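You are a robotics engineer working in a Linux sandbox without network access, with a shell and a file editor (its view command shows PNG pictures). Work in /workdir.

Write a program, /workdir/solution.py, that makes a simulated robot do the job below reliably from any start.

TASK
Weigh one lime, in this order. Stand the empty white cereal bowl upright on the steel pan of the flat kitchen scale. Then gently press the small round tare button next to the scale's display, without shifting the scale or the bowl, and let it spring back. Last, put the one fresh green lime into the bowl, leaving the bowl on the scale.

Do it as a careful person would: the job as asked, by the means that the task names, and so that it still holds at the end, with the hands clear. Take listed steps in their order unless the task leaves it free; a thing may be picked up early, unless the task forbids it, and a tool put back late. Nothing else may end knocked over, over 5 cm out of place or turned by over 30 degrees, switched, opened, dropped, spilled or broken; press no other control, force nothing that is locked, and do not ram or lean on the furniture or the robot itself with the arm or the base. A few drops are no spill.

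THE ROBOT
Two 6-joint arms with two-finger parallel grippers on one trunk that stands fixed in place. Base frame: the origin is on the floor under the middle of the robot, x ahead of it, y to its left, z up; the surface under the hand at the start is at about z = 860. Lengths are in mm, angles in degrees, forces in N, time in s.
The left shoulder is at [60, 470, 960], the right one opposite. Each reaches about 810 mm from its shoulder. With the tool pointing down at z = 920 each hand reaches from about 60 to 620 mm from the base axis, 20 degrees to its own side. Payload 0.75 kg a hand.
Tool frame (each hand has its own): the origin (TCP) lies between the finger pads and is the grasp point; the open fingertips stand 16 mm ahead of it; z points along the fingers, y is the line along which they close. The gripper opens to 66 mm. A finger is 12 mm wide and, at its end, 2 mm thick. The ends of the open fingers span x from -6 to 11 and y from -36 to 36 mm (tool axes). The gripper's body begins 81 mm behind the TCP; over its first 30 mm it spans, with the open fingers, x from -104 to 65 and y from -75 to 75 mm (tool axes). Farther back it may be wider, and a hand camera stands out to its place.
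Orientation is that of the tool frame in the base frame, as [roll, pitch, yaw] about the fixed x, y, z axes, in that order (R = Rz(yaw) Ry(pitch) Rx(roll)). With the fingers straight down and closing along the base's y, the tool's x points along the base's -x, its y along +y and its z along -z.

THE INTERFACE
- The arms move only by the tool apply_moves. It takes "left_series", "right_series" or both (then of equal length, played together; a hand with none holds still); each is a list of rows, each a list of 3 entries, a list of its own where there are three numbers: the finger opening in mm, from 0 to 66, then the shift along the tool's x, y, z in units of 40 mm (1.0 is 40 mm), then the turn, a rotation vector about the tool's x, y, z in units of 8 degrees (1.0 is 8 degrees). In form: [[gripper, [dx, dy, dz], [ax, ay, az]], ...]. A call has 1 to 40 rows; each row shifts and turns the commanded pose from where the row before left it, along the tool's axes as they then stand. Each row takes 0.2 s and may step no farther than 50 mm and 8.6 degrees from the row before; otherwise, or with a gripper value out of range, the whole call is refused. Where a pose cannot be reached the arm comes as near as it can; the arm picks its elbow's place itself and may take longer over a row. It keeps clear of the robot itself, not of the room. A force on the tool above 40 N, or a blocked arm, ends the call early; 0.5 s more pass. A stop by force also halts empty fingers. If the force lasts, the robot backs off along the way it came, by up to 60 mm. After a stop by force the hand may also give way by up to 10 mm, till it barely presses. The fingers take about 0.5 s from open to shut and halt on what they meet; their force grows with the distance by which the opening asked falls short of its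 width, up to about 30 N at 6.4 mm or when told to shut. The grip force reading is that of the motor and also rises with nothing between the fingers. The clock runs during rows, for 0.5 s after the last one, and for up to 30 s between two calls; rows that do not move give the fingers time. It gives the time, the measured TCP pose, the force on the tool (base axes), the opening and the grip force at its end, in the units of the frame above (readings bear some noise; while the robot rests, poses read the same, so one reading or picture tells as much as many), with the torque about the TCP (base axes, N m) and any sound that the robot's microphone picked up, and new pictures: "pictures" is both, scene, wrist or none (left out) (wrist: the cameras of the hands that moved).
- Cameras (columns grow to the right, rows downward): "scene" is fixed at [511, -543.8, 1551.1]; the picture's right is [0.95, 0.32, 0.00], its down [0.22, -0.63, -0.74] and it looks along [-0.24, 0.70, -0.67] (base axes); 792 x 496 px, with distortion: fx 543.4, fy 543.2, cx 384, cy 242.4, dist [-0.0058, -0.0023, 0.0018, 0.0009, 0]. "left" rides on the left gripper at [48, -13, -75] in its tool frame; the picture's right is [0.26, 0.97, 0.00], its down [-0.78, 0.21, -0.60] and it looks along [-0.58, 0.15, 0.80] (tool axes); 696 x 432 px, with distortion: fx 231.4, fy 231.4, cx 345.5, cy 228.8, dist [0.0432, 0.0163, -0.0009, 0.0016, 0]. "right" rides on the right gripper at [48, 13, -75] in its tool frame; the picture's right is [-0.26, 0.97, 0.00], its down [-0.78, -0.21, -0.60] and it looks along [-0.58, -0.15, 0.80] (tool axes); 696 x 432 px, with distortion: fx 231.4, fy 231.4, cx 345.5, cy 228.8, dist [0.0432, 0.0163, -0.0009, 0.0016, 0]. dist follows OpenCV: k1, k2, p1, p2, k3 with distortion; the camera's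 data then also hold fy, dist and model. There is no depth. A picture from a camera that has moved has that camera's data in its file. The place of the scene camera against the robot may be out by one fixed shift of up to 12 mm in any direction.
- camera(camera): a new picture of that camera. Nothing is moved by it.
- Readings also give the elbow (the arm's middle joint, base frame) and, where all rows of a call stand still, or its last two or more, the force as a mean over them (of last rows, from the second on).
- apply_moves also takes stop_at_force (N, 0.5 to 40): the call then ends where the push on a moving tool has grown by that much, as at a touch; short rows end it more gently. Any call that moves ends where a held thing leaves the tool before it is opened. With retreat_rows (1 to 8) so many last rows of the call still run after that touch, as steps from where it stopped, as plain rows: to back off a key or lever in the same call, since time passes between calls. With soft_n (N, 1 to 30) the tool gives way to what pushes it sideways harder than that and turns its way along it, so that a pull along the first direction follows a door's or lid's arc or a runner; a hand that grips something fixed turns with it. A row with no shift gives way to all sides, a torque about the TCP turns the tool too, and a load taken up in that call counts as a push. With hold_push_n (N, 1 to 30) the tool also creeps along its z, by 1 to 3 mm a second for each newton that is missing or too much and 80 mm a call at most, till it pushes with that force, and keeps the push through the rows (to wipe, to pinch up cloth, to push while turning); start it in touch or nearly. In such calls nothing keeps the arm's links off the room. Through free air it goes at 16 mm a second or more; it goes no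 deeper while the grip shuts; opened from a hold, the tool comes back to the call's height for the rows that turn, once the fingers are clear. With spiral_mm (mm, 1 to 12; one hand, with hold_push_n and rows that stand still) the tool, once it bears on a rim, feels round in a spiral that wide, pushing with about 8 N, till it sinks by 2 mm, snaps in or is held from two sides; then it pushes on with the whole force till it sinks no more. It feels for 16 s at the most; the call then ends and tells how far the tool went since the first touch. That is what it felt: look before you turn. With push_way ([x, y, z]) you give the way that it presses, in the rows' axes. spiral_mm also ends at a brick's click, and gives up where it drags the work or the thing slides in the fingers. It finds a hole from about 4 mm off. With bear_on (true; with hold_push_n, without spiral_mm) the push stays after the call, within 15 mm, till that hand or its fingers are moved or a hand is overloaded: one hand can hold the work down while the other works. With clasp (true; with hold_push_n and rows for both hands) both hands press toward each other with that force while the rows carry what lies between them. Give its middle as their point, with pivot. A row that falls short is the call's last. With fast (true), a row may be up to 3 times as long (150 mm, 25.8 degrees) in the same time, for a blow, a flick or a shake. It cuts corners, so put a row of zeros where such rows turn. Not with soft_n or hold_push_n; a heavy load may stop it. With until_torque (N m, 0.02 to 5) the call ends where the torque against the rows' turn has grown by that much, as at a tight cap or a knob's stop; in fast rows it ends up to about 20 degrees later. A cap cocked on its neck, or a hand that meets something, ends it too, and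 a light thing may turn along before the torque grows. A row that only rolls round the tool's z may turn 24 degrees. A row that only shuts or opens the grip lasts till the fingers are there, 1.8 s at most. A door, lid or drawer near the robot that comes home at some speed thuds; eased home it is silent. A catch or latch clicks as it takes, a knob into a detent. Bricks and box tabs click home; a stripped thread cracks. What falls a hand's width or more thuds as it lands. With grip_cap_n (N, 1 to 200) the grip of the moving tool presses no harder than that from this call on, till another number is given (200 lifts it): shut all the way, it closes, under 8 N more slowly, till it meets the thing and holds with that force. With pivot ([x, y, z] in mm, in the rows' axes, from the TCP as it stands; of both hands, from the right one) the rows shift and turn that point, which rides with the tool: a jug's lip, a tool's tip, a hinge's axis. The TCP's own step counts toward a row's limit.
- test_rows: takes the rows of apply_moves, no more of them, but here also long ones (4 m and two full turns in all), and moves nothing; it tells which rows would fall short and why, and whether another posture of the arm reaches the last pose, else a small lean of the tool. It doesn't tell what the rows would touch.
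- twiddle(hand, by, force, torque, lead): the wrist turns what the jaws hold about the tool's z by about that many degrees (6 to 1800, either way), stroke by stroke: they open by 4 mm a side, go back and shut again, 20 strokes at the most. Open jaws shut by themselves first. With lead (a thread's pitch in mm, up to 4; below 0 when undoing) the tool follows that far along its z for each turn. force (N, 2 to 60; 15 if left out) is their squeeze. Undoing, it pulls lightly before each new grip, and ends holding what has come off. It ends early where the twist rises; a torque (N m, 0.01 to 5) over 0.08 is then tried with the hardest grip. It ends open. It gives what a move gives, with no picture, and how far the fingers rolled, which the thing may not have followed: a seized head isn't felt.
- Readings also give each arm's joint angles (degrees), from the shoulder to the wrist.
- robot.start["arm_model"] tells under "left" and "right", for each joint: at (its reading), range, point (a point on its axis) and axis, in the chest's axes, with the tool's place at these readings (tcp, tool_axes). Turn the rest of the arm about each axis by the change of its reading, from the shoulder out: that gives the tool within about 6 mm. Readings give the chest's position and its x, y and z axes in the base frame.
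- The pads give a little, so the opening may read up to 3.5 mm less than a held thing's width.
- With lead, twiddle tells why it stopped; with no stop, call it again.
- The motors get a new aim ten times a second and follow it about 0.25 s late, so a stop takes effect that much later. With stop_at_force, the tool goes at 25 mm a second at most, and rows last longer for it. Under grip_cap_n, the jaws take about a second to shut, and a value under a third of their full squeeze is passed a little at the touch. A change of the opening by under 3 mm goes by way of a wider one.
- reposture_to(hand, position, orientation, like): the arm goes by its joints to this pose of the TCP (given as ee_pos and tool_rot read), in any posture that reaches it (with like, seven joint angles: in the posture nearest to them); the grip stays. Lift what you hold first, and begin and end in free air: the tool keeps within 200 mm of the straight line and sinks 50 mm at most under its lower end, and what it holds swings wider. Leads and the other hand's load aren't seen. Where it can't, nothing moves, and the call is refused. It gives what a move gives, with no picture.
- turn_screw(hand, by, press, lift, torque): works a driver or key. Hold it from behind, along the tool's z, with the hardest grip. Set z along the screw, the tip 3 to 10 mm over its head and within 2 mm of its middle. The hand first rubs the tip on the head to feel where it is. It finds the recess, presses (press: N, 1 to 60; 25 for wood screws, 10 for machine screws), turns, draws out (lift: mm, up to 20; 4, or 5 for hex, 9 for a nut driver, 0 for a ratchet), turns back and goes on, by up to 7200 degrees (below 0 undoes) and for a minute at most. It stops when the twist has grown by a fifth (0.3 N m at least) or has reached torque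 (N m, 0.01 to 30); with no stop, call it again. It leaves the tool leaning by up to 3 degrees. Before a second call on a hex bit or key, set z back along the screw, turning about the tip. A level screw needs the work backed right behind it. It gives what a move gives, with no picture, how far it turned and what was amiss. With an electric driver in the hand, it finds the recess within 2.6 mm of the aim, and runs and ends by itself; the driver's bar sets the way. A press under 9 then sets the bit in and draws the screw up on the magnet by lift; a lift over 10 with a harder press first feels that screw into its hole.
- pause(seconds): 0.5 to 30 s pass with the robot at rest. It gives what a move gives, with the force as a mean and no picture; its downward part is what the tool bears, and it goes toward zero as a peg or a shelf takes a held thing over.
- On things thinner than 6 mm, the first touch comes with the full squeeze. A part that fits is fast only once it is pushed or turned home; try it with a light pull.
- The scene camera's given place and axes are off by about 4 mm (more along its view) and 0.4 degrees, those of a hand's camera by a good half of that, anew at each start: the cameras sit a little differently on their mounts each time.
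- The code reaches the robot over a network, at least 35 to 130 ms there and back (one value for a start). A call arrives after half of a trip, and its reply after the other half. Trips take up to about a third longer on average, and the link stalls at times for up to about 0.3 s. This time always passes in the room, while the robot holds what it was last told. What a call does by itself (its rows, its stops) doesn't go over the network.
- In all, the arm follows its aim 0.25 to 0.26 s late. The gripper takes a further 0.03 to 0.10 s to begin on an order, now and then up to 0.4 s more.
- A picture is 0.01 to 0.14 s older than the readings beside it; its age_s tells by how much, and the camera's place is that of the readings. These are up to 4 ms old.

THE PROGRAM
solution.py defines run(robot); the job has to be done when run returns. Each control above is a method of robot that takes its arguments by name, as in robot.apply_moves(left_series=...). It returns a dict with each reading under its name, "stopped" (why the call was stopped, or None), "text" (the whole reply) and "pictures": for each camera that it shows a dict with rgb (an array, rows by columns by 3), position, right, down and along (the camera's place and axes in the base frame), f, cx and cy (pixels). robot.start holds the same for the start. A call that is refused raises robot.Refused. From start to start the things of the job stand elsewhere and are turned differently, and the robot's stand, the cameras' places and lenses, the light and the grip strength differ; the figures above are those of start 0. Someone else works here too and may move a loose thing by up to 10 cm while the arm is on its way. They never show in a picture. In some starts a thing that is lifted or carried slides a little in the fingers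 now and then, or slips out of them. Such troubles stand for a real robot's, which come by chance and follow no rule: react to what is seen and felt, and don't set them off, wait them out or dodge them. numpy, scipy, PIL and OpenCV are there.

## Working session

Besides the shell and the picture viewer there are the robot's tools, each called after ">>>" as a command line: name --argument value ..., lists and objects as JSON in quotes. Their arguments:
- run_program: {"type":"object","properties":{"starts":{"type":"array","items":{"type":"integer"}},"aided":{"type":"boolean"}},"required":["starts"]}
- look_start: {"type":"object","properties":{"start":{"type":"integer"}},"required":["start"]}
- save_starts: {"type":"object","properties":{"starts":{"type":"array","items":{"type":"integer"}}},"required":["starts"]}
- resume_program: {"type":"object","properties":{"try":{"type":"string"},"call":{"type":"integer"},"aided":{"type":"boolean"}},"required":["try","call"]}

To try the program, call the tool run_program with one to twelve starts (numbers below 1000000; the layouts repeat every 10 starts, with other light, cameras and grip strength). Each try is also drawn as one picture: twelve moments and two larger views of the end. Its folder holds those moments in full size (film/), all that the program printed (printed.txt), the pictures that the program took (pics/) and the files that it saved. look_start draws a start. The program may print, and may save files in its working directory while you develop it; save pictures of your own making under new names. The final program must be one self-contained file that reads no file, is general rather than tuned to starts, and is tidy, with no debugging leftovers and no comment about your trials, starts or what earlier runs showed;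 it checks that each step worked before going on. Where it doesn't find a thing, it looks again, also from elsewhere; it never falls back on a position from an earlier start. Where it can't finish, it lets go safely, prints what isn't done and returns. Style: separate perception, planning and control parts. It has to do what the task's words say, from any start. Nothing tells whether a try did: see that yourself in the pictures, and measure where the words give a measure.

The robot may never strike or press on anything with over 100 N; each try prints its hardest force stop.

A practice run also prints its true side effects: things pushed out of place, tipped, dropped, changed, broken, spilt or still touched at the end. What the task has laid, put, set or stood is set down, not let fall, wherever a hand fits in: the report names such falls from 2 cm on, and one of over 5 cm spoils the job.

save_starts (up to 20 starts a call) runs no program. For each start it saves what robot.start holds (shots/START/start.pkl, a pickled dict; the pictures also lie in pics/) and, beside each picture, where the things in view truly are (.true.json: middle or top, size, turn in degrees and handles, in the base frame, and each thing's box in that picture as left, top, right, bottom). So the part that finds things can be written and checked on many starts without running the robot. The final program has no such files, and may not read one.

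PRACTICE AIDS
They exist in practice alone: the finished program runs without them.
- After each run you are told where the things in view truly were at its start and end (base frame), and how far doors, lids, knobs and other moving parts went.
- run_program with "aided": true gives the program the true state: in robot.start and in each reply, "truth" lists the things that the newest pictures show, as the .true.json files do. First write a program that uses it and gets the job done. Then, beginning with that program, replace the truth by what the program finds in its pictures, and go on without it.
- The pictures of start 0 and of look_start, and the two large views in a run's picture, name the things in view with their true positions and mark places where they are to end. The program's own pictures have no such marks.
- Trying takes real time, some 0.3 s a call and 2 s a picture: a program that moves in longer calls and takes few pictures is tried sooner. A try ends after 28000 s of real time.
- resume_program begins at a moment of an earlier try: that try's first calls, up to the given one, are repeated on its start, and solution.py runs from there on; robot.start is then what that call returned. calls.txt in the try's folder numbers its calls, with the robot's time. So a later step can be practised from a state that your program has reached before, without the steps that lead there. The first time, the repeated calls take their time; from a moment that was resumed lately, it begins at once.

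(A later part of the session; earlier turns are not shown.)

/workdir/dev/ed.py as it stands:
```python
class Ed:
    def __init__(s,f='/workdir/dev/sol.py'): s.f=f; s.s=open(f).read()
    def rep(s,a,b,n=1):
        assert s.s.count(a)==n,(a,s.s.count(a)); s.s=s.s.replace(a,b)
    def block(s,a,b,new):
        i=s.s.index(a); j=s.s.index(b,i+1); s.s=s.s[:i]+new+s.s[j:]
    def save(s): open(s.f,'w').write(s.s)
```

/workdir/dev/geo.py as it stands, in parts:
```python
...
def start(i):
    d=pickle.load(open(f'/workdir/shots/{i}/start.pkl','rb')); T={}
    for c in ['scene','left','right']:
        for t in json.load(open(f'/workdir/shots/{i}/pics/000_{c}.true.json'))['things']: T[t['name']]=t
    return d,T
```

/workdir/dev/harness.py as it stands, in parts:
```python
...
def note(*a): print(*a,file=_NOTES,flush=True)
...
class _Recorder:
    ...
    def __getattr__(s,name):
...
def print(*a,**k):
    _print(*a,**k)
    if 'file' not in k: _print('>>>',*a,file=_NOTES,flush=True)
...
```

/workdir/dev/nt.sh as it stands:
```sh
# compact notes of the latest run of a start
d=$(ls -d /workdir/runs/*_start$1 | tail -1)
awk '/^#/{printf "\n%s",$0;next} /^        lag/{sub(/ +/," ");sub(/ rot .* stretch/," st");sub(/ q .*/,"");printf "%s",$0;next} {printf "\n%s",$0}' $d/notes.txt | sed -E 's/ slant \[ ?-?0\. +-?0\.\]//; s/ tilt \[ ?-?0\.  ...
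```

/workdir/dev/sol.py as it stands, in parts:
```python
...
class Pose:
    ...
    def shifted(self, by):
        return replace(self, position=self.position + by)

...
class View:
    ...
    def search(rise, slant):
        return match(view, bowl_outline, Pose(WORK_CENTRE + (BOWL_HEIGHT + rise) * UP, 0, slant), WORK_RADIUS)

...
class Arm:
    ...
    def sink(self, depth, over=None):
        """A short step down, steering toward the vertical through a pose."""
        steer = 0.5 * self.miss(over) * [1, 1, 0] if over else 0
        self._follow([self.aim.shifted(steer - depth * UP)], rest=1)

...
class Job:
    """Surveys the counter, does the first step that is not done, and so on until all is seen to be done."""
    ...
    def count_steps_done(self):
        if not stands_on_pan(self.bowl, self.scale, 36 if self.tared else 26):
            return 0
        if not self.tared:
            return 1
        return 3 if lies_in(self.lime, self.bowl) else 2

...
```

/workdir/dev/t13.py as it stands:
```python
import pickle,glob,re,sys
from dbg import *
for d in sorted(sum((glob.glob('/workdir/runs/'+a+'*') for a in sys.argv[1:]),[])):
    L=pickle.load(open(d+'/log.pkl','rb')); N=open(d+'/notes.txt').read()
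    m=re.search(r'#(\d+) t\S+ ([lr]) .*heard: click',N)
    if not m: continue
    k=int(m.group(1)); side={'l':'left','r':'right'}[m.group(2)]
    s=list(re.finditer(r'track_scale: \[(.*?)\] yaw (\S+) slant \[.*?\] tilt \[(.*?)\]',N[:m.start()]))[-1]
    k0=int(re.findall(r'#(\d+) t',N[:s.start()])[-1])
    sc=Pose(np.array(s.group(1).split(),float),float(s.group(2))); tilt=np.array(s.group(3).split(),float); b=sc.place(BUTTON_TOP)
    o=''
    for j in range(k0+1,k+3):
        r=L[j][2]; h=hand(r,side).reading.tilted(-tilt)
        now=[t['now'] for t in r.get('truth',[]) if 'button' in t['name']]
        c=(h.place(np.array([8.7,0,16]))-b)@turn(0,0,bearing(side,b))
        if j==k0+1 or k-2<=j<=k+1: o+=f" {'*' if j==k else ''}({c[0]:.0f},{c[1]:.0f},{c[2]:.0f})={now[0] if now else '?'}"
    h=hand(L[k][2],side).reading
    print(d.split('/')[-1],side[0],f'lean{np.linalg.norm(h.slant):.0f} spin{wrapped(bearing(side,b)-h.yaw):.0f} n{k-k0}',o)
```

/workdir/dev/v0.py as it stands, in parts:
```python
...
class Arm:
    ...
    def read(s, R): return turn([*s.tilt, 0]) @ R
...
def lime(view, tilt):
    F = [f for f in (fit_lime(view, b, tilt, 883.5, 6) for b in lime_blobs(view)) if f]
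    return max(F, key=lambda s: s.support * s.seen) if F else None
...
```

>>> run_program --starts '[84,85,86,87,88,89,90,91,92,93,94,95]' --aided true

```text
start 84: the program ran to its end; ended at 124 s after 66 calls; force stops 0; side effects: none; picture: runs/018_start84/film.png
truly, at the start (base frame, mm): cereal bowl middle [440.0, 180.0, 894.0], turned -90.0 degrees; kitchen scale pan top [498.0, -20.0, 878.0], turned -90.0 degrees; kitchen scale tare button middle [394.0, -75.0, 879.0], slid to -0.0 (shut 0.0, open 2.0); lime middle [431.0, -272.0, 883.0], turned 146.0 degrees; kitchen scale middle [480.0, -20.0, 869.0], turned -90.0 degrees; teaspoon middle [530.0, -160.0, 867.0], turned -5.0 degrees; mug middle [550.0, -270.0, 907.0], turned -130.0 degrees; measuring jug middle [560.0, 350.0, 932.0], turned -120.0 degrees; mug middle [510.0, -390.0, 907.0], turned -160.0 degrees
truly, at the end (base frame, mm): cereal bowl middle [499.0, -25.0, 912.0], turned -100.0 degrees; kitchen scale pan top [498.0, -20.0, 878.0], turned -90.0 degrees; kitchen scale tare button middle [394.0, -75.0, 879.0], slid to -0.0 (shut 0.0, open 2.0); lime middle [512.0, -20.0, 909.0], turned -136.0 degrees
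truly, parts that move: kitchen scale tare button slides from 0 (shut) to 2 (open) mm: -0 at the start, -0 to 2 on the way, -0 at the end; kettle lid turns from 0 (shut) to 82 (open) degrees: -0 at the start, -0 to -0 on the way, -0 at the end
Done: the bowl is on the scale, tared, with the lime in it.

start 85: the program ran to its end; ended at 118 s after 65 calls; force stops 0; side effects: none; picture: runs/018_start85/film.png
truly, at the start (base frame, mm): cereal bowl middle [490.0, 180.0, 894.0], turned -90.0 degrees; kitchen scale pan top [548.0, -20.0, 878.0], turned -90.0 degrees; kitchen scale tare button middle [444.0, -75.0, 879.0], slid to -0.0 (shut 0.0, open 2.0); lime middle [340.0, -230.0, 883.0], turned -170.0 degrees; kitchen scale middle [530.0, -20.0, 869.0], turned -90.0 degrees; teaspoon middle [580.0, -160.0, 867.0], turned -5.0 degrees; mug middle [600.0, -270.0, 907.0], turned -130.0 degrees
truly, at the end (base frame, mm): cereal bowl middle [547.0, -23.0, 912.0], turned -101.0 degrees; kitchen scale tare button middle [444.0, -75.0, 879.0], slid to -0.0 (shut 0.0, open 2.0); lime middle [554.0, -10.0, 910.0], turned -142.0 degrees
truly, parts that move: kitchen scale tare button slides from 0 (shut) to 2 (open) mm: -0 at the start, -0 to 2 on the way, -0 at the end
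Done: the bowl is on the scale, tared, with the lime in it.

start 86: the program ran to its end; ended at 121 s after 67 calls; force stops 0; side effects: none; picture: runs/018_start86/film.png
truly, at the start (base frame, mm): cereal bowl middle [440.0, 180.0, 894.0], turned -90.0 degrees; kitchen scale pan top [498.0, -20.0, 878.0], turned -90.0 degrees; kitchen scale tare button middle [394.0, -75.0, 879.0], slid to -0.0 (shut 0.0, open 2.0); lime middle [381.0, -233.0, 883.0], turned -155.0 degrees; kitchen scale middle [480.0, -20.0, 869.0], turned -90.0 degrees; teaspoon middle [530.0, -160.0, 867.0], turned -5.0 degrees; mug middle [550.0, -270.0, 907.0], turned -130.0 degrees; measuring jug middle [560.0, 350.0, 932.0], turned -120.0 degrees; mug middle [510.0, -390.0, 907.0], turned -160.0 degrees
truly, at the end (base frame, mm): cereal bowl middle [496.0, -15.0, 912.0], turned -104.0 degrees; kitchen scale tare button middle [394.0, -75.0, 879.0], slid to -0.0 (shut 0.0, open 2.0); lime middle [505.0, -4.0, 909.0], turned -138.0 degrees
truly, parts that move: kitchen scale tare button slides from 0 (shut) to 2 (open) mm: -0 at the start, -0 to 2 on the way, -0 at the end; kettle lid turns from 0 (shut) to 82 (open) degrees: -0 at the start, -0 to -0 on the way, -0 at the end
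Done: the bowl is on the scale, tared, with the lime in it.

start 87: the program ran to its end; ended at 117 s after 64 calls; force stops 0; side effects: none; picture: runs/018_start87/film.png
truly, at the start (base frame, mm): cereal bowl middle [440.0, 180.0, 894.0], turned -90.0 degrees; kitchen scale pan top [498.0, -20.0, 878.0], turned -90.0 degrees; kitchen scale tare button middle [394.0, -75.0, 879.0], slid to -0.0 (shut 0.0, open 2.0); lime middle [295.0, -225.0, 883.0], turned -6.0 degrees; kitchen scale middle [480.0, -20.0, 869.0], turned -90.0 degrees; teaspoon middle [530.0, -160.0, 867.0], turned -5.0 degrees; mug middle [550.0, -270.0, 907.0], turned -130.0 degrees; measuring jug middle [560.0, 350.0, 932.0], turned -120.0 degrees; mug middle [510.0, -390.0, 907.0], turned -160.0 degrees
truly, at the end (base frame, mm): cereal bowl middle [498.0, -23.0, 912.0], turned -100.0 degrees; kitchen scale pan top [498.0, -20.0, 878.0], turned -90.0 degrees; kitchen scale tare button middle [394.0, -75.0, 879.0], slid to -0.0 (shut 0.0, open 2.0); lime middle [509.0, -18.0, 909.0], turned 33.0 degrees
truly, parts that move: kitchen scale tare button slides from 0 (shut) to 2 (open) mm: -0 at the start, -0 to 1.5 on the way, -0 at the end
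Done: the bowl is on the scale, tared, with the lime in it.

start 88: the program ran to its end; ended at 136 s after 69 calls; force stops 0; side effects: none; picture: runs/018_start88/film.png
truly, at the start (base frame, mm): cereal bowl middle [490.0, 230.0, 894.0], turned -90.0 degrees; kitchen scale pan top [548.0, 30.0, 878.0], turned -90.0 degrees; kitchen scale tare button middle [444.0, -25.0, 879.0], slid to -0.0 (shut 0.0, open 2.0); lime middle [302.0, -168.0, 883.0], turned 123.0 degrees; kitchen scale middle [530.0, 30.0, 869.0], turned -90.0 degrees; teaspoon middle [580.0, -110.0, 867.0], turned -5.0 degrees; measuring jug middle [610.0, 400.0, 932.0], turned -120.0 degrees; mug middle [600.0, -220.0, 907.0], turned -130.0 degrees
truly, at the end (base frame, mm): cereal bowl middle [539.0, 22.0, 912.0], turned -111.0 degrees; kitchen scale pan top [548.0, 30.0, 878.0], turned -90.0 degrees; kitchen scale tare button middle [444.0, -25.0, 879.0], slid to -0.0 (shut 0.0, open 2.0); lime middle [545.0, 37.0, 909.0], turned -111.0 degrees
truly, parts that move: kitchen scale tare button slides from 0 (shut) to 2 (open) mm: -0 at the start, -0 to 2 on the way, -0 at the end
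Done: the bowl is on the scale, tared, with the lime in it.

start 89: the program ran to its end; ended at 125 s after 66 calls; force stops 0; side effects: none; picture: runs/018_start89/film.png
truly, at the start (base frame, mm): cereal bowl middle [440.0, 180.0, 894.0], turned -90.0 degrees; kitchen scale pan top [498.0, -20.0, 878.0], turned -90.0 degrees; kitchen scale tare button middle [394.0, -75.0, 879.0], slid to -0.0 (shut 0.0, open 2.0); lime middle [283.0, -53.0, 883.0], turned -172.0 degrees; kitchen scale middle [480.0, -20.0, 869.0], turned -90.0 degrees; teaspoon middle [530.0, -160.0, 867.0], turned -5.0 degrees; mug middle [550.0, -270.0, 907.0], turned -130.0 degrees; measuring jug middle [560.0, 350.0, 932.0], turned -120.0 degrees; mug middle [510.0, -390.0, 907.0], turned -160.0 degrees
truly, at the end (base frame, mm): cereal bowl middle [499.0, -20.0, 912.0], turned -103.0 degrees; kitchen scale pan top [498.0, -20.0, 878.0], turned -90.0 degrees; kitchen scale tare button middle [394.0, -75.0, 879.0], slid to -0.0 (shut 0.0, open 2.0); lime middle [510.0, -14.0, 909.0], turned -136.0 degrees
truly, parts that move: kitchen scale tare button slides from 0 (shut) to 2 (open) mm: -0 at the start, -0 to 2 on the way, -0 at the end
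Done: the bowl is on the scale, tared, with the lime in it.

start 90: the program ran to its end; ended at 131 s after 67 calls; force stops 0; side effects: none; picture: runs/018_start90/film.png
truly, at the start (base frame, mm): cereal bowl middle [490.0, 230.0, 894.0], turned -90.0 degrees; kitchen scale pan top [548.0, 30.0, 878.0], turned -90.0 degrees; kitchen scale tare button middle [444.0, -25.0, 879.0], slid to -0.0 (shut 0.0, open 2.0); lime middle [423.0, -167.0, 883.0], turned -149.0 degrees; kitchen scale middle [530.0, 30.0, 869.0], turned -90.0 degrees; teaspoon middle [580.0, -110.0, 867.0], turned -5.0 degrees; mug middle [600.0, -220.0, 907.0], turned -130.0 degrees; measuring jug middle [610.0, 400.0, 932.0], turned -120.0 degrees
truly, at the end (base frame, mm): cereal bowl middle [540.0, 24.0, 912.0], turned -106.0 degrees; kitchen scale pan top [548.0, 30.0, 878.0], turned -90.0 degrees; kitchen scale tare button middle [444.0, -25.0, 879.0], slid to -0.0 (shut 0.0, open 2.0); lime middle [552.0, 39.0, 911.0], turned 47.0 degrees
truly, parts that move: kitchen scale tare button slides from 0 (shut) to 2 (open) mm: -0 at the start, -0 to 2 on the way, -0 at the end; kettle switch turns from 0 (shut) to 14 (open) degrees: 0 at the start, 0 to 0 on the way, 0 at the end
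Done: the bowl is on the scale, tared, with the lime in it.

start 91: the program ran to its end; ended at 117 s after 65 calls; force stops 0; side effects: none; picture: runs/018_start91/film.png
truly, at the start (base frame, mm): cereal bowl middle [440.0, 180.0, 894.0], turned -90.0 degrees; kitchen scale pan top [498.0, -20.0, 878.0], turned -90.0 degrees; kitchen scale tare button middle [394.0, -75.0, 879.0], slid to -0.0 (shut 0.0, open 2.0); lime middle [294.0, -253.0, 883.0], turned 163.0 degrees; kitchen scale middle [480.0, -20.0, 869.0], turned -90.0 degrees; mug middle [550.0, -270.0, 907.0], turned -130.0 degrees; teaspoon middle [530.0, -160.0, 867.0], turned -5.0 degrees; measuring jug middle [560.0, 350.0, 932.0], turned -120.0 degrees; mug middle [510.0, -390.0, 907.0], turned -160.0 degrees
truly, at the end (base frame, mm): cereal bowl middle [501.0, -24.0, 912.0], turned -100.0 degrees; kitchen scale pan top [498.0, -20.0, 878.0], turned -90.0 degrees; kitchen scale tare button middle [394.0, -75.0, 879.0], slid to -0.0 (shut 0.0, open 2.0); lime middle [513.0, -16.0, 909.0], turned -138.0 degrees; mug middle [510.0, -390.0, 907.0], turned -160.0 degrees
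truly, parts that move: kitchen scale tare button slides from 0 (shut) to 2 (open) mm: -0 at the start, -0 to 2 on the way, -0 at the end; kettle switch turns from 0 (shut) to 14 (open) degrees: 0 at the start, 0 to 0 on the way, 0 at the end
Done: the bowl is on the scale, tared, with the lime in it.

start 92: the program ran to its end; ended at 125 s after 67 calls; force stops 0; side effects: none; picture: runs/018_start92/film.png
truly, at the start (base frame, mm): cereal bowl middle [440.0, 180.0, 894.0], turned -90.0 degrees; kitchen scale pan top [498.0, -20.0, 878.0], turned -90.0 degrees; kitchen scale tare button middle [394.0, -75.0, 879.0], slid to -0.0 (shut 0.0, open 2.0); lime middle [406.0, -253.0, 883.0], turned -101.0 degrees; kitchen scale middle [480.0, -20.0, 869.0], turned -90.0 degrees; teaspoon middle [530.0, -160.0, 867.0], turned -5.0 degrees; mug middle [550.0, -270.0, 907.0], turned -130.0 degrees; mug middle [510.0, -390.0, 907.0], turned -160.0 degrees; measuring jug middle [560.0, 350.0, 932.0], turned -120.0 degrees
truly, at the end (base frame, mm): cereal bowl middle [497.0, -23.0, 912.0], turned -101.0 degrees; kitchen scale pan top [498.0, -20.0, 878.0], turned -90.0 degrees; kitchen scale tare button middle [394.0, -75.0, 879.0], slid to -0.0 (shut 0.0, open 2.0); lime middle [506.0, -19.0, 909.0], turned 44.0 degrees; mug middle [510.0, -390.0, 907.0], turned -160.0 degrees
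truly, parts that move: kitchen scale tare button slides from 0 (shut) to 2 (open) mm: -0 at the start, -0 to 2 on the way, -0 at the end
Done: the bowl is on the scale, tared, with the lime in it.

start 93: the program ran to its end; ended at 128 s after 65 calls; force stops 0; side effects: none; picture: runs/018_start93/film.png
truly, at the start (base frame, mm): cereal bowl middle [490.0, 230.0, 894.0], turned -90.0 degrees; kitchen scale pan top [548.0, 30.0, 878.0], turned -90.0 degrees; kitchen scale tare button middle [444.0, -25.0, 879.0], slid to -0.0 (shut 0.0, open 2.0); lime middle [282.0, -59.0, 883.0], turned 122.0 degrees; kitchen scale middle [530.0, 30.0, 869.0], turned -90.0 degrees; teaspoon middle [580.0, -110.0, 867.0], turned -5.0 degrees; mug middle [600.0, -220.0, 907.0], turned -130.0 degrees; measuring jug middle [610.0, 400.0, 932.0], turned -120.0 degrees
truly, at the end (base frame, mm): cereal bowl middle [546.0, 31.0, 912.0], turned -104.0 degrees; kitchen scale tare button middle [444.0, -25.0, 879.0], slid to -0.0 (shut 0.0, open 2.0); lime middle [555.0, 17.0, 909.0], turned -56.0 degrees
truly, parts that move: kitchen scale tare button slides from 0 (shut) to 2 (open) mm: -0 at the start, -0 to 2 on the way, -0 at the end
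Done: the bowl is on the scale, tared, with the lime in it.

start 94: the program ran to its end; ended at 125 s after 64 calls; force stops 0; side effects: none; picture: runs/018_start94/film.png
truly, at the start (base frame, mm): cereal bowl middle [440.0, 180.0, 894.0], turned -90.0 degrees; kitchen scale pan top [498.0, -20.0, 878.0], turned -90.0 degrees; kitchen scale tare button middle [394.0, -75.0, 879.0], slid to -0.0 (shut 0.0, open 2.0); lime middle [431.0, -272.0, 883.0], turned 146.0 degrees; kitchen scale middle [480.0, -20.0, 869.0], turned -90.0 degrees; teaspoon middle [530.0, -160.0, 867.0], turned -5.0 degrees; mug middle [550.0, -270.0, 907.0], turned -130.0 degrees; measuring jug middle [560.0, 350.0, 932.0], turned -120.0 degrees; mug middle [510.0, -390.0, 907.0], turned -160.0 degrees
truly, at the end (base frame, mm): cereal bowl middle [506.0, -14.0, 912.0], turned -100.0 degrees; kitchen scale pan top [498.0, -20.0, 878.0], turned -90.0 degrees; kitchen scale tare button middle [394.0, -75.0, 879.0], slid to -0.0 (shut 0.0, open 2.0); lime middle [518.0, -5.0, 909.0], turned -133.0 degrees
truly, parts that move: kitchen scale tare button slides from 0 (shut) to 2 (open) mm: -0 at the start, -0 to 2 on the way, -0 at the end; kettle lid turns from 0 (shut) to 82 (open) degrees: -0 at the start, -0 to -0 on the way, -0 at the end
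Done: the bowl is on the scale, tared, with the lime in it.

start 95: the program ran to its end; ended at 117 s after 65 calls; force stops 0; side effects: none; picture: runs/018_start95/film.png
truly, at the start (base frame, mm): cereal bowl middle [490.0, 180.0, 894.0], turned -90.0 degrees; kitchen scale pan top [548.0, -20.0, 878.0], turned -90.0 degrees; kitchen scale tare button middle [444.0, -75.0, 879.0], slid to -0.0 (shut 0.0, open 2.0); lime middle [340.0, -230.0, 883.0], turned -170.0 degrees; kitchen scale middle [530.0, -20.0, 869.0], turned -90.0 degrees; teaspoon middle [580.0, -160.0, 867.0], turned -5.0 degrees; mug middle [600.0, -270.0, 907.0], turned -130.0 degrees
truly, at the end (base frame, mm): cereal bowl middle [548.0, -18.0, 912.0], turned -100.0 degrees; kitchen scale tare button middle [444.0, -75.0, 879.0], slid to -0.0 (shut 0.0, open 2.0); lime middle [563.0, -18.0, 910.0], turned -144.0 degrees
truly, parts that move: kitchen scale tare button slides from 0 (shut) to 2 (open) mm: -0 at the start, -0 to 2 on the way, -0 at the end
Done: the bowl is on the scale, tared, with the lime in it.
```

```bash
cd /workdir/dev && sh nt.sh 87 | sed -n '/w0.0/,/reads_zero/p' | head -40; python t13.py 018; python an.py 018 | tail -30; grep -h "tare button slides" /workdir/runs/01[4-8]_*/*.txt 2>/dev/null | sed 's/;.*//' | sort | uniq -c; ls /workdir/runs/018_start87
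```

```text
#34 t66.2 r n5 [380.8, -93.6, 958.4] F[-4.1, -3.3, 3.6] w0.0/22.7 ['right'] lag [-1.9 -2.2 -3.9] st 463
 track_scale: [480.1 -15.5 878.4] yaw 0.5 tilt [-0.9 -1. ] sup 0.97 seen 0.59 (0.3s)
#35 t68.0 r n4 [386.6, -82.7, 930.9] F[0.9, 1.0, 6.1] w0.0/23.2 ['right'] lag [ 0.3 -1.4 -1.3] st 460
 track_scale: [477.9 -14.6 878. ] yaw 0.9 tilt [-0.8 -1.2] sup 0.96 seen 0.51 (0.4s)
#36 t69.7 r n3 [390.4, -74.9, 902.8] F[-10.0, -13.6, -0.2] w0.0/23.0 lag [-2.3 -5.9 -7. ] st 466
#37 t70.5 r n1 [393.5, -69.5, 902.6] F[-10.8, -15.5, -1.3] w0.0/23.2 lag [-1.9 -4.9 -7.2] st 470
#38 t71.5 r n2 [393.8, -68.9, 902.6] F[-6.0, -8.4, 3.0] w0.0/23.2 lag [-1.4 -3.8 -5.2] st 469
#39 t72.5 r n2 [394.3, -68.1, 902.6] F[-2.4, -2.7, 3.2] w0.0/23.0 lag [-0.5 -2.2 -3.2] st 468
#40 t73.4 r n2 [394.1, -68.3, 900.5] F[1.7, 3.9, 5.6] w0.0/23.0 lag [-0.1 -1.2 -3.3] st 466
#41 t74.4 r n2 [393.4, -69.1, 898.6] F[3.4, 3.3, 4.9] w0.0/22.6 lag [-0.3 -1. -3.2] st 465
#42 t75.4 r n2 [393.4, -69.2, 897.3] F[4.6, 6.4, 6.7] w0.0/23.0 ['heard: click'] lag [-0.1 -0.4 -2.5] st 463
#43 t76.4 r n2 [393.7, -68.8, 897.1] F[1.1, 3.0, 8.1] w0.0/23.3 lag [0.2 0. 0.8] st 462
#44 t78.0 r n5 [392.1, -71.3, 984.4] F[-1.0, 0.8, -9.0] w0.0/22.9 lag [ -1. -0.8 -29. ] st 505
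#45 t80.5 r n10 [392.6, -70.9, 986.2] F[0.2, 2.1, -7.3] w0.0/23.1 ['right'] lag [ -0.5 -0.4 -27.2] st 505
 track_scale: [481.8 -16.2 877.5] yaw -0.1 tilt [-0.8 -1.5] sup 0.97 seen 0.73 (0.3s)
 reads_zero: True
#46 t81.9 r n2 [392.8, -70.3, 1001.3] F[-0.8, -0.2, -8.5] w0.0/23.3 lag [ -0.3 0.2 -28.7] st 513
#47 t85.1 r n13 [154.5, -230.6, 1114.7] F[5.3, 11.9, 7.7] w66.1/0.0 lag [ 4.5 4.4 -5.3] st 440
#48 t85.9 r n0 [152.2, -231.5, 1113.9] F[5.8, 13.0, 6.8] w66.1/0.0 {'hand': 'right', 'position': [150.0, -235.0, 1120.0], 'orientation': [-179.2387876135645, -1.2062891396631905, -65.00801358902902], 'like': [69.8, -17.6
#49 tNone {'camera': 'scene'} ['scene'] 
 track_scale: [471.8 -17.1 886.7] yaw 0.3 sup 0.98 seen 0.83 (0.2s)
 find_scale_and_bowl: [471.8 -17.1 886.7] yaw 0.3 sup 0.98 seen 0.83 (0.8s)
 find_scale_and_bowl: [489.3 -20.1 954.7] yaw -0.0 sup 0.96 seen 1.00 (0.8s)
 find_lime: [ 290.7 -223.8 892.2] yaw -0.9 sup 1.00 seen 1.00 (0.1s)
#50 t90.2 r n12 [286.1, -238.0, 1022.2] F[0.4, 1.1, 7.6] w66.1/0.1 ['right'] lag [-0.6 -0.4 1.4] st 393
 track_lime: [ 306.6 -225.2 885.6] yaw -9.6 tilt [-0.8 -1.2] sup 1.00 seen 1.00 (0.2s)
#51 t92.3 r n5 [295.1, -232.3, 966.5] F[0.3, 1.5, 7.2] w66.1/0.0 ['right'] lag [-0.5 0.3 1. ] st 367
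 track_lime: [ 303.1 -224.2 883.3] yaw -7.3 tilt [-0.8 -1.2] sup 1.00 seen 1.00 (0.2s)
#52 t94.2 r n4 [296.1, -229.3, 934.9] F[1.6, 0.2, 7.3] w66.1/0.1 ['right'] lag [ 1. -0.4 1.3] st 353
 track_lime: [ 301.1 -223. 881.9] yaw -6.1 tilt [-0.8 -1.2] sup 1.00 seen 1.00 (0.1s)
#53 t96.0 r n4 [297.1, -223.0, 887.2] F[2.3, 1.0, 5.2] w66.1/0.1 lag [ 0.5 -0.1 0.9] st 337
#54 t97.4 r n3 [297.0, -223.2, 886.0] F[-0.4, -0.5, 6.7] w42.9/32.2 lag [ 0.4 -0.3 -0.3] st 337
 plan_lime_release: [501.5 -19.3 922.2] yaw 215.5 lean 24
#55 t100.8 r n14 [391.7, -123.4, 1011.8] F[0.8, 1.7, -9.9] w42.5/32.3 lag [ -0.2 -0.3 -25.9] st 500
 plan_lime_release: [501.5 -19.3 922.2] yaw 215.5 lean 24
#56 t102.8 r n7 [464.8, -46.9, 1012.6] F[-17.0, -20.6, -8.7] w42.5/31.8 ['right'] lag [ -0.3 -1.6 -10.1] st 563
 track_bowl: [502.3 -15.1 947.2] yaw -0.0 tilt [-0.8 -1.3] sup 0.98 seen 0.43 (0.3s)
 plan_lime_release: [502.3 -13.9 920.4] yaw 215.8 lean 25
#57 t104.5 r n4 [476.2, -33.8, 978.7] F[-6.9, -9.4, 1.9] w42.5/31.8 ['right'] lag [-1.4 -2.1 -6.9] st 561
 track_bowl: [500.6 -15.1 947.4] yaw 0.0 tilt [-0.8 -1.3] sup 0.91 seen 0.41 (1.3s)
018_start84 r lean21 spin-0 n9  (-6,-0,4)=-0.0 (-1,1,-2)=-0.0 (-1,1,-2)=0.1 *(-1,1,-4)=1.6 (-1,1,-5)=2.0
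018_start85 r lean21 spin-0 n8  (-4,-0,8)=-0.0 (-1,-0,-0)=-0.0 (-1,-0,-1)=-0.0 *(-0,-0,-2)=1.3 (-0,-0,-3)=2.0
018_start86 r lean20 spin0 n8  (-8,-1,5)=-0.0 (-1,0,-1)=0.1 (-1,0,-1)=0.4 *(-1,-0,-2)=1.4 (-0,-0,-3)=2.0
018_start87 r lean22 spin-0 n7  (-7,-1,4)=-0.0 (1,1,1)=-0.0 (-0,1,-0)=-0.0 *(-0,1,-2)=1.2 (0,1,-2)=1.5
018_start88 r lean19 spin0 n7  (-6,-0,5)=-0.0 (1,-0,3)=-0.0 (-1,-0,-1)=0.4 *(-1,-0,-2)=1.3 (-1,-1,-3)=2.0
018_start89 r lean22 spin0 n9  (-6,1,5)=-0.0 (-2,-1,-1)=-0.0 (-2,-1,-2)=0.4 *(-2,-1,-3)=1.0 (-1,-1,-4)=2.0
018_start90 r lean19 spin-1 n10  (-2,-0,8)=-0.0 (-1,-1,-1)=0.2 (-1,-1,-2)=0.8 *(-1,-1,-3)=2.0 (-0,-1,-4)=2.0
018_start91 r lean25 spin0 n9  (-7,0,5)=-0.0 (-1,-1,-1)=-0.0 (-1,-0,-2)=0.2 *(-1,-0,-3)=1.1 (-0,-0,-4)=2.0
018_start92 r lean22 spin-0 n9  (-12,3,16)=-0.0 (-7,2,7)=0.5 (-7,2,7)=0.6 *(-6,2,6)=1.5 (-5,2,5)=2.0
018_start93 r lean23 spin0 n7  (-7,1,5)=-0.0 (-0,-0,-0)=-0.0 (-0,-1,-2)=0.6 *(-0,-0,-3)=1.5 (-0,-1,-4)=2.0
018_start94 r lean20 spin-0 n9  (-6,-0,5)=-0.0 (-1,1,-2)=-0.0 (-2,0,-3)=0.0 *(-1,0,-4)=0.8 (-1,1,-5)=2.0
018_start95 r lean21 spin-0 n8  (-4,-1,6)=-0.0 (1,0,1)=-0.0 (-1,0,-3)=0.5 *(-1,0,-4)=1.8 (-1,0,-5)=2.0
018_start84 lgrip9 fall2 rgrip42 fall2 off[ 1. -5.] shift0 tilt0 F27 0.89 0.88 0.93 0.78 0.92 None: [] ['True'] lean ['24'] ['click'] []
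018_start85 lgrip10 fall1 rgrip44 fall6 off[-1. -3.] shift0 tilt0 F33 0.91 0.89 0.97 0.78 0.86 None: [] ['True'] lean ['32'] ['click'] []
018_start86 lgrip10 fall0 rgrip43 fall4 off[-2.  5.] shift0 tilt0 F29 0.94 0.93 1.00 0.90 0.92 None: [] ['True'] lean ['23'] ['click'] []
018_start87 lgrip9 fall1 rgrip43 fall6 off[ 0. -3.] shift0 tilt0 F31 0.94 0.87 1.00 0.98 0.94 None: [] ['True'] lean ['24'] ['click'] []
018_start88 lgrip9 fall1 rgrip42 fall11 off[-8. -8.] shift1 tilt0 F35 0.92 0.87 0.93 0.75 0.89 None: [] ['True'] lean ['37'] ['click'] []
018_start89 lgrip10 fall0 rgrip44 fall2 off[1. 0.] shift0 tilt0 F28 0.88 0.91 0.97 0.90 0.97 None: [] ['True'] lean ['23'] ['click'] []
018_start90 lgrip10 fall0 rgrip43 fall13 off[-8. -6.] shift0 tilt0 F36 0.95 0.91 0.98 0.90 0.96 None: [] ['True'] lean ['39'] ['click'] []
018_start91 lgrip9 fall1 rgrip43 fall2 off[ 3. -4.] shift0 tilt0 F29 0.93 0.89 0.97 0.97 0.96 None: [] ['True'] lean ['21'] ['click'] []
018_start92 lgrip9 fall1 rgrip42 fall4 off[ 0. -3.] shift1 tilt0 F27 0.79 0.94 1.00 1.00 0.96 None: [] ['True'] lean ['21'] ['click'] []
018_start93 lgrip10 fall0 lgrip42 fall12 off[-2.  1.] shift0 tilt0 F33 0.94 0.88 0.97 0.77 0.99 None: [] ['True'] lean ['31'] ['click'] []
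018_start94 lgrip9 w3@14 fall3 rgrip42 fall3 off[9. 5.] shift1 tilt0 F28 0.84 0.94 0.95 0.97 0.84 None: [] ['True'] lean ['27'] ['click'] []
018_start95 lgrip10 fall1 rgrip42 fall4 off[0. 2.] shift0 tilt0 F34 0.96 0.91 0.97 0.82 0.92 None: [] ['True'] lean ['33'] ['click'] []
calls.txt
film
film.png
log.pkl
notes.txt
pics
printed.txt
solution.py
```

```bash
cd /workdir/dev && sh nt.sh 92 | sed -n '1,3p;/w0.0/,/reads_zero/p' | head -28; cat an.py; cat t13.py
```

```text
 find_fingers: [-0.2 0.6 -0. ] yaw -0.0 sup 0.94 seen 1.00 (1.9s)
 find_fingers: [ 4.9 3.1 -2.9] yaw 0.0 sup 0.92 seen 1.00 (1.3s)
#35 t66.2 r n5 [370.1, -100.8, 961.6] F[1.5, 0.0, 6.4] w0.0/25.4 ['right'] lag [ 1. -3.7 -2.2] st 451
 track_scale: [479. -34.5 879.8] yaw -4.7 tilt [0.6 0.4] sup 0.98 seen 0.43 (0.4s)
#36 t68.2 r n4 [378.2, -92.1, 931.6] F[0.4, 2.5, 5.8] w0.0/25.9 ['right'] lag [-2.2 0.1 -2.1] st 449
 track_scale: [484.9 -32.8 869.6] yaw -5.0 tilt [0.4 0.5] sup 0.79 seen 0.31 (1.7s)
#37 t71.3 r n3 [386.6, -85.4, 906.7] F[-9.8, -10.2, 0.5] w0.0/25.8 lag [-4.6 -3.5 -5.6] st 456
#38 t72.1 r n1 [389.9, -81.7, 905.5] F[-10.5, -11.7, 0.1] w0.0/25.6 lag [-3.8 -3.3 -6.8] st 460
#39 t73.1 r n2 [390.5, -81.6, 903.7] F[-6.1, -9.0, 2.1] w0.0/26.2 lag [-2.8 -3.1 -6.6] st 459
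#40 t74.1 r n2 [391.4, -80.3, 903.5] F[-1.7, -2.5, 4.4] w0.0/25.3 lag [-1.2 -1.7 -4.8] st 458
#41 t75.2 r n2 [391.2, -80.2, 902.0] F[3.0, 2.5, 5.6] w0.0/25.7 lag [-0.3 -0.8 -4.3] st 456
#42 t76.2 r n2 [390.1, -81.9, 899.1] F[3.4, 3.2, 4.9] w0.0/25.8 lag [-0.3 -1.6 -5.2] st 454
#43 t77.2 r n2 [389.8, -82.3, 897.6] F[2.9, 3.6, 5.3] w0.0/25.9 lag [-0.1 -2.1 -4.7] st 453
#44 t78.2 r n2 [389.9, -82.2, 897.5] F[3.2, 1.7, 5.8] w0.0/25.5 lag [ 0.4 -2.2 -2.8] st 453
#45 t79.3 r n2 [390.2, -81.8, 896.7] F[4.0, 1.9, 6.4] w0.0/25.8 ['heard: click'] lag [ 1.1 -1.9 -1.6] st 452
#46 t80.3 r n2 [390.8, -80.9, 895.9] F[2.3, 1.1, 12.0] w0.0/25.6 lag [ 1.7 -1. 1.1] st 451
#47 t81.9 r n5 [389.3, -81.0, 988.1] F[1.0, 0.9, -8.3] w0.0/25.3 lag [ 0.2 0.9 -27.2] st 496
#48 t84.5 r n10 [389.7, -80.7, 990.2] F[1.0, 2.4, -6.4] w0.0/25.3 ['right'] lag [ 0.6 1.2 -25.1] st 496
 track_scale: [475.9 -29.5 879.8] yaw -3.7 tilt [1.1 0.5] sup 0.95 seen 0.71 (0.4s)
 reads_zero: True
#49 t86.0 r n2 [389.2, -80.6, 1002.6] F[0.9, -0.1, -8.6] w0.0/25.9 lag [ 0.1 1.3 -27.4] st 503
#50 t89.0 r n12 [153.5, -232.5, 1112.6] F[4.5, 8.9, 5.5] w65.9/0.0 lag [ 3.5 2.5 -7.4] st 438
#51 t89.9 r n0 [152.5, -233.4, 1112.5] F[2.4, 1.8, -3.4] w65.9/0.1 {'hand': 'right', 'position': [150.0, -235.0, 1120.0], 'orientation': [179.89599669050997, 0.6622430856737477, -65.00060105874195], 'like': [68.1, -18.5,
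#52 tNone {'camera': 'scene'} ['scene'] 
 track_scale: [487.6 -16.2 888.7] yaw -0.1 sup 1.00 seen 0.86 (0.4s)
 find_scale_and_bowl: [487.6 -16.2 888.7] yaw -0.1 sup 1.00 seen 0.86 (1.0s)
 find_scale_and_bowl: [505.1 -18.2 956.7] yaw -0.0 sup 1.00 seen 1.00 (1.0s)
import pickle,sys,glob,re,numpy as np
np.set_printoptions(suppress=True,precision=0,linewidth=200)
for d in sorted(glob.glob(f'/workdir/runs/{sys.argv[1]}_start*'),key=lambda s:int(s.split('start')[-1])):
    L=pickle.load(open(d+'/log.pkl','rb')); N=open(d+'/notes.txt').read()
    T={}; hist=[]
    for n,kw,r in L:
        T=dict(T); T.update({t['name']:t for t in r.get('truth',[])}); hist.append(T)
    o=[]; held={'left':0,'right':0}; F=0; placed=None; tilt=0
    for i,(n,kw,r) in enumerate(L):
        for h in held:
            if h+'_series' in kw:
                g=kw[h+'_series'][0][0]; w=r[h+'_gripper_width']; F=max(F,np.linalg.norm(r[h+'_ft_force']))
                if g==0 and w>1.2:
                    if not held[h]: o.append(f'{h[0]}grip{w:.0f}')
                    elif abs(w-held[h])>1.5: o.append(f'w{w:.0f}@{i}')
                    held[h]=w
                elif held[h]:
                    nm='cereal bowl' if held[h]<25 else 'lime'; held[h]=0
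                    if T:
                        o.append(f"{'LOST' if g==0 else 'fall'}{hist[i-1][nm]['centre'][2]-hist[min(i+2,len(L)-1)][nm]['centre'][2]:.0f}")
                        if nm!='lime': placed=i
                    elif g==0: o.append('LOST')
    if T and placed:
        P=np.array([h['cereal bowl']['centre'] for h in hist[placed:]]); s=np.array(hist[-1]['kitchen scale']['centre'])
        o.append(f"off{P[0,:2]-s[:2]-[18,0]} shift{np.linalg.norm(P-P[0],axis=1).max():.0f} tilt{max(h['cereal bowl']['tilt'] for h in hist[placed:])}")
    sup={k:min([float(x) for x in re.findall(k+r':.*sup ([\d.]+)',N)] or [0]) for k in ('track_scale','track_bowl','track_lime','find_lime','and_bowl')}
    print(d.split('/')[-1],' '.join(o),f'F{F:.0f}',' '.join(f'{v:.2f}' for v in sup.values()),'None:',re.findall(r'(\w+): None',N),re.findall(r'reads_zero: (\w+)',N),'lean',re.findall(r'release.*lean (\d+)',N)[-1:],re.findall(r'heard: (\w+)',N),re.findall(r'>>> (Set.*|Not.*)',N))
import pickle,glob,re,sys
from dbg import *
for d in sorted(sum((glob.glob('/workdir/runs/'+a+'*') for a in sys.argv[1:]),[])):
    L=pickle.load(open(d+'/log.pkl','rb')); N=open(d+'/notes.txt').read()
    m=re.search(r'#(\d+) t\S+ ([lr]) .*heard: click',N)
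    if not m: continue
    k=int(m.group(1)); side={'l':'left','r':'right'}[m.group(2)]
    s=list(re.finditer(r'track_scale: \[(.*?)\] yaw (\S+) slant \[.*?\] tilt \[(.*?)\]',N[:m.start()]))[-1]
    k0=int(re.findall(r'#(\d+) t',N[:s.start()])[-1])
    sc=Pose(np.array(s.group(1).split(),float),float(s.group(2))); tilt=np.array(s.group(3).split(),float); b=sc.place(BUTTON_TOP)
    o=''
    for j in range(k0+1,k+3):
        r=L[j][2]; h=hand(r,side).reading.tilted(-tilt)
        now=[t['now'] for t in r.get('truth',[]) if 'button' in t['name']]
        c=(h.place(np.array([8.7,0,16]))-b)@turn(0,0,bearing(side,b))
        if j==k0+1 or k-2<=j<=k+1: o+=f" {'*' if j==k else ''}({c[0]:.0f},{c[1]:.0f},{c[2]:.0f})={now[0] if now else '?'}"
    h=hand(L[k][2],side).reading
    print(d.split('/')[-1],side[0],f'lean{np.linalg.norm(h.slant):.0f} spin{wrapped(bearing(side,b)-h.yaw):.0f} n{k-k0}',o)
```

```bash
cd /workdir/dev && python - <<'EOF'
from ed import Ed
e=Ed()
e.rep('arm.sink(3.5)','arm.sink(5.0)')
e.save()
EOF
cp sol.py sol_v15.py
cat > inject.py <<'EOF'

# ---- fault injection (development only) ----
import os as _os, re as _re
_m=_re.search(r'start(\d+)',_os.getcwd()); note('cwd',_os.getcwd())
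_CASES=__CASES__
_case=None
_Rec0=_Recorder
class _Recorder(_Rec0):
    def __init__(s,robot):
        global _case
        super().__init__(robot); s.n=0; s.done=False; s.w={'left':66,'right':66}
        key=int(_m.group(1)) if _m else int(np.sum(robot.start['pictures']['scene']['rgb'].astype(np.int64)))
        _case=_CASES[key%len(_CASES)]; print('CASE',_case)
    def apply_moves(s,**kw):
        call=_Rec0.__getattr__(s,'apply_moves'); h='left' if 'left_series' in kw else 'right'; rows=kw[h+'_series']
        held='bowl' if 1.2<s.w[h]<25 else 'lime' if 30<s.w[h]<50 else None
        if not s.done and rows[0][0]==0 and held==_case[0] and any(abs(x)>1e-6 for r in rows for x in r[1]):
            if s.n+len(rows)>=_case[1]:
                s.done=True; k=max(_case[1]-s.n,1); z=[0,0,0]
                call(**{h+'_series':rows[:k]+[[min(s.w[h]+30,66),z,z]]*3},pictures='none')
                r=dict(call(**{h+'_series':[[0,z,z]]*3},pictures=kw.get('pictures','none'))); r['stopped']='slipped'
                s.w[h]=r[h+'_gripper_width']; return r
            s.n+=len(rows)
        r=call(**kw); s.w[h]=r[h+'_gripper_width'] if rows[-1][0]==0 else 66
        return r
_sv=Job.survey; _spoofed=[]
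def _s(s):
    _sv(s)
    if not _spoofed and (_case[0]=='movelime' and s.tared or _case[0]=='movescale' or _case[0]=='movescale2' and s.count_steps_done()==1):
        _spoofed.append(1); d=np.array([*_case[1],0.0])
        if _case[0]=='movelime': s.lime=s.lime.shifted(d)
        else:
            s.scale=s.scale.shifted(d)
            if _case[0]=='movescale2': s.bowl=s.bowl.shifted(d)
Job.survey=_s
EOF
cat > inj.sh <<'EOF'
cd /workdir/dev; (cat sol.py harness.py; sed "s/__CASES__/$1/" inject.py) > ../solution.py
EOF
sh inj.sh "[('bowl',4),('bowl',7),('bowl',10),('bowl',12),('bowl',15),('lime',3),('lime',8),('lime',13),('lime',17),('movelime',(70,70)),('movelime',(-90,-40)),('movescale',(-60,-70))]"; python -c "import ast;ast.parse(open('/workdir/solution.py').read())"
```

```text
(no output)
```

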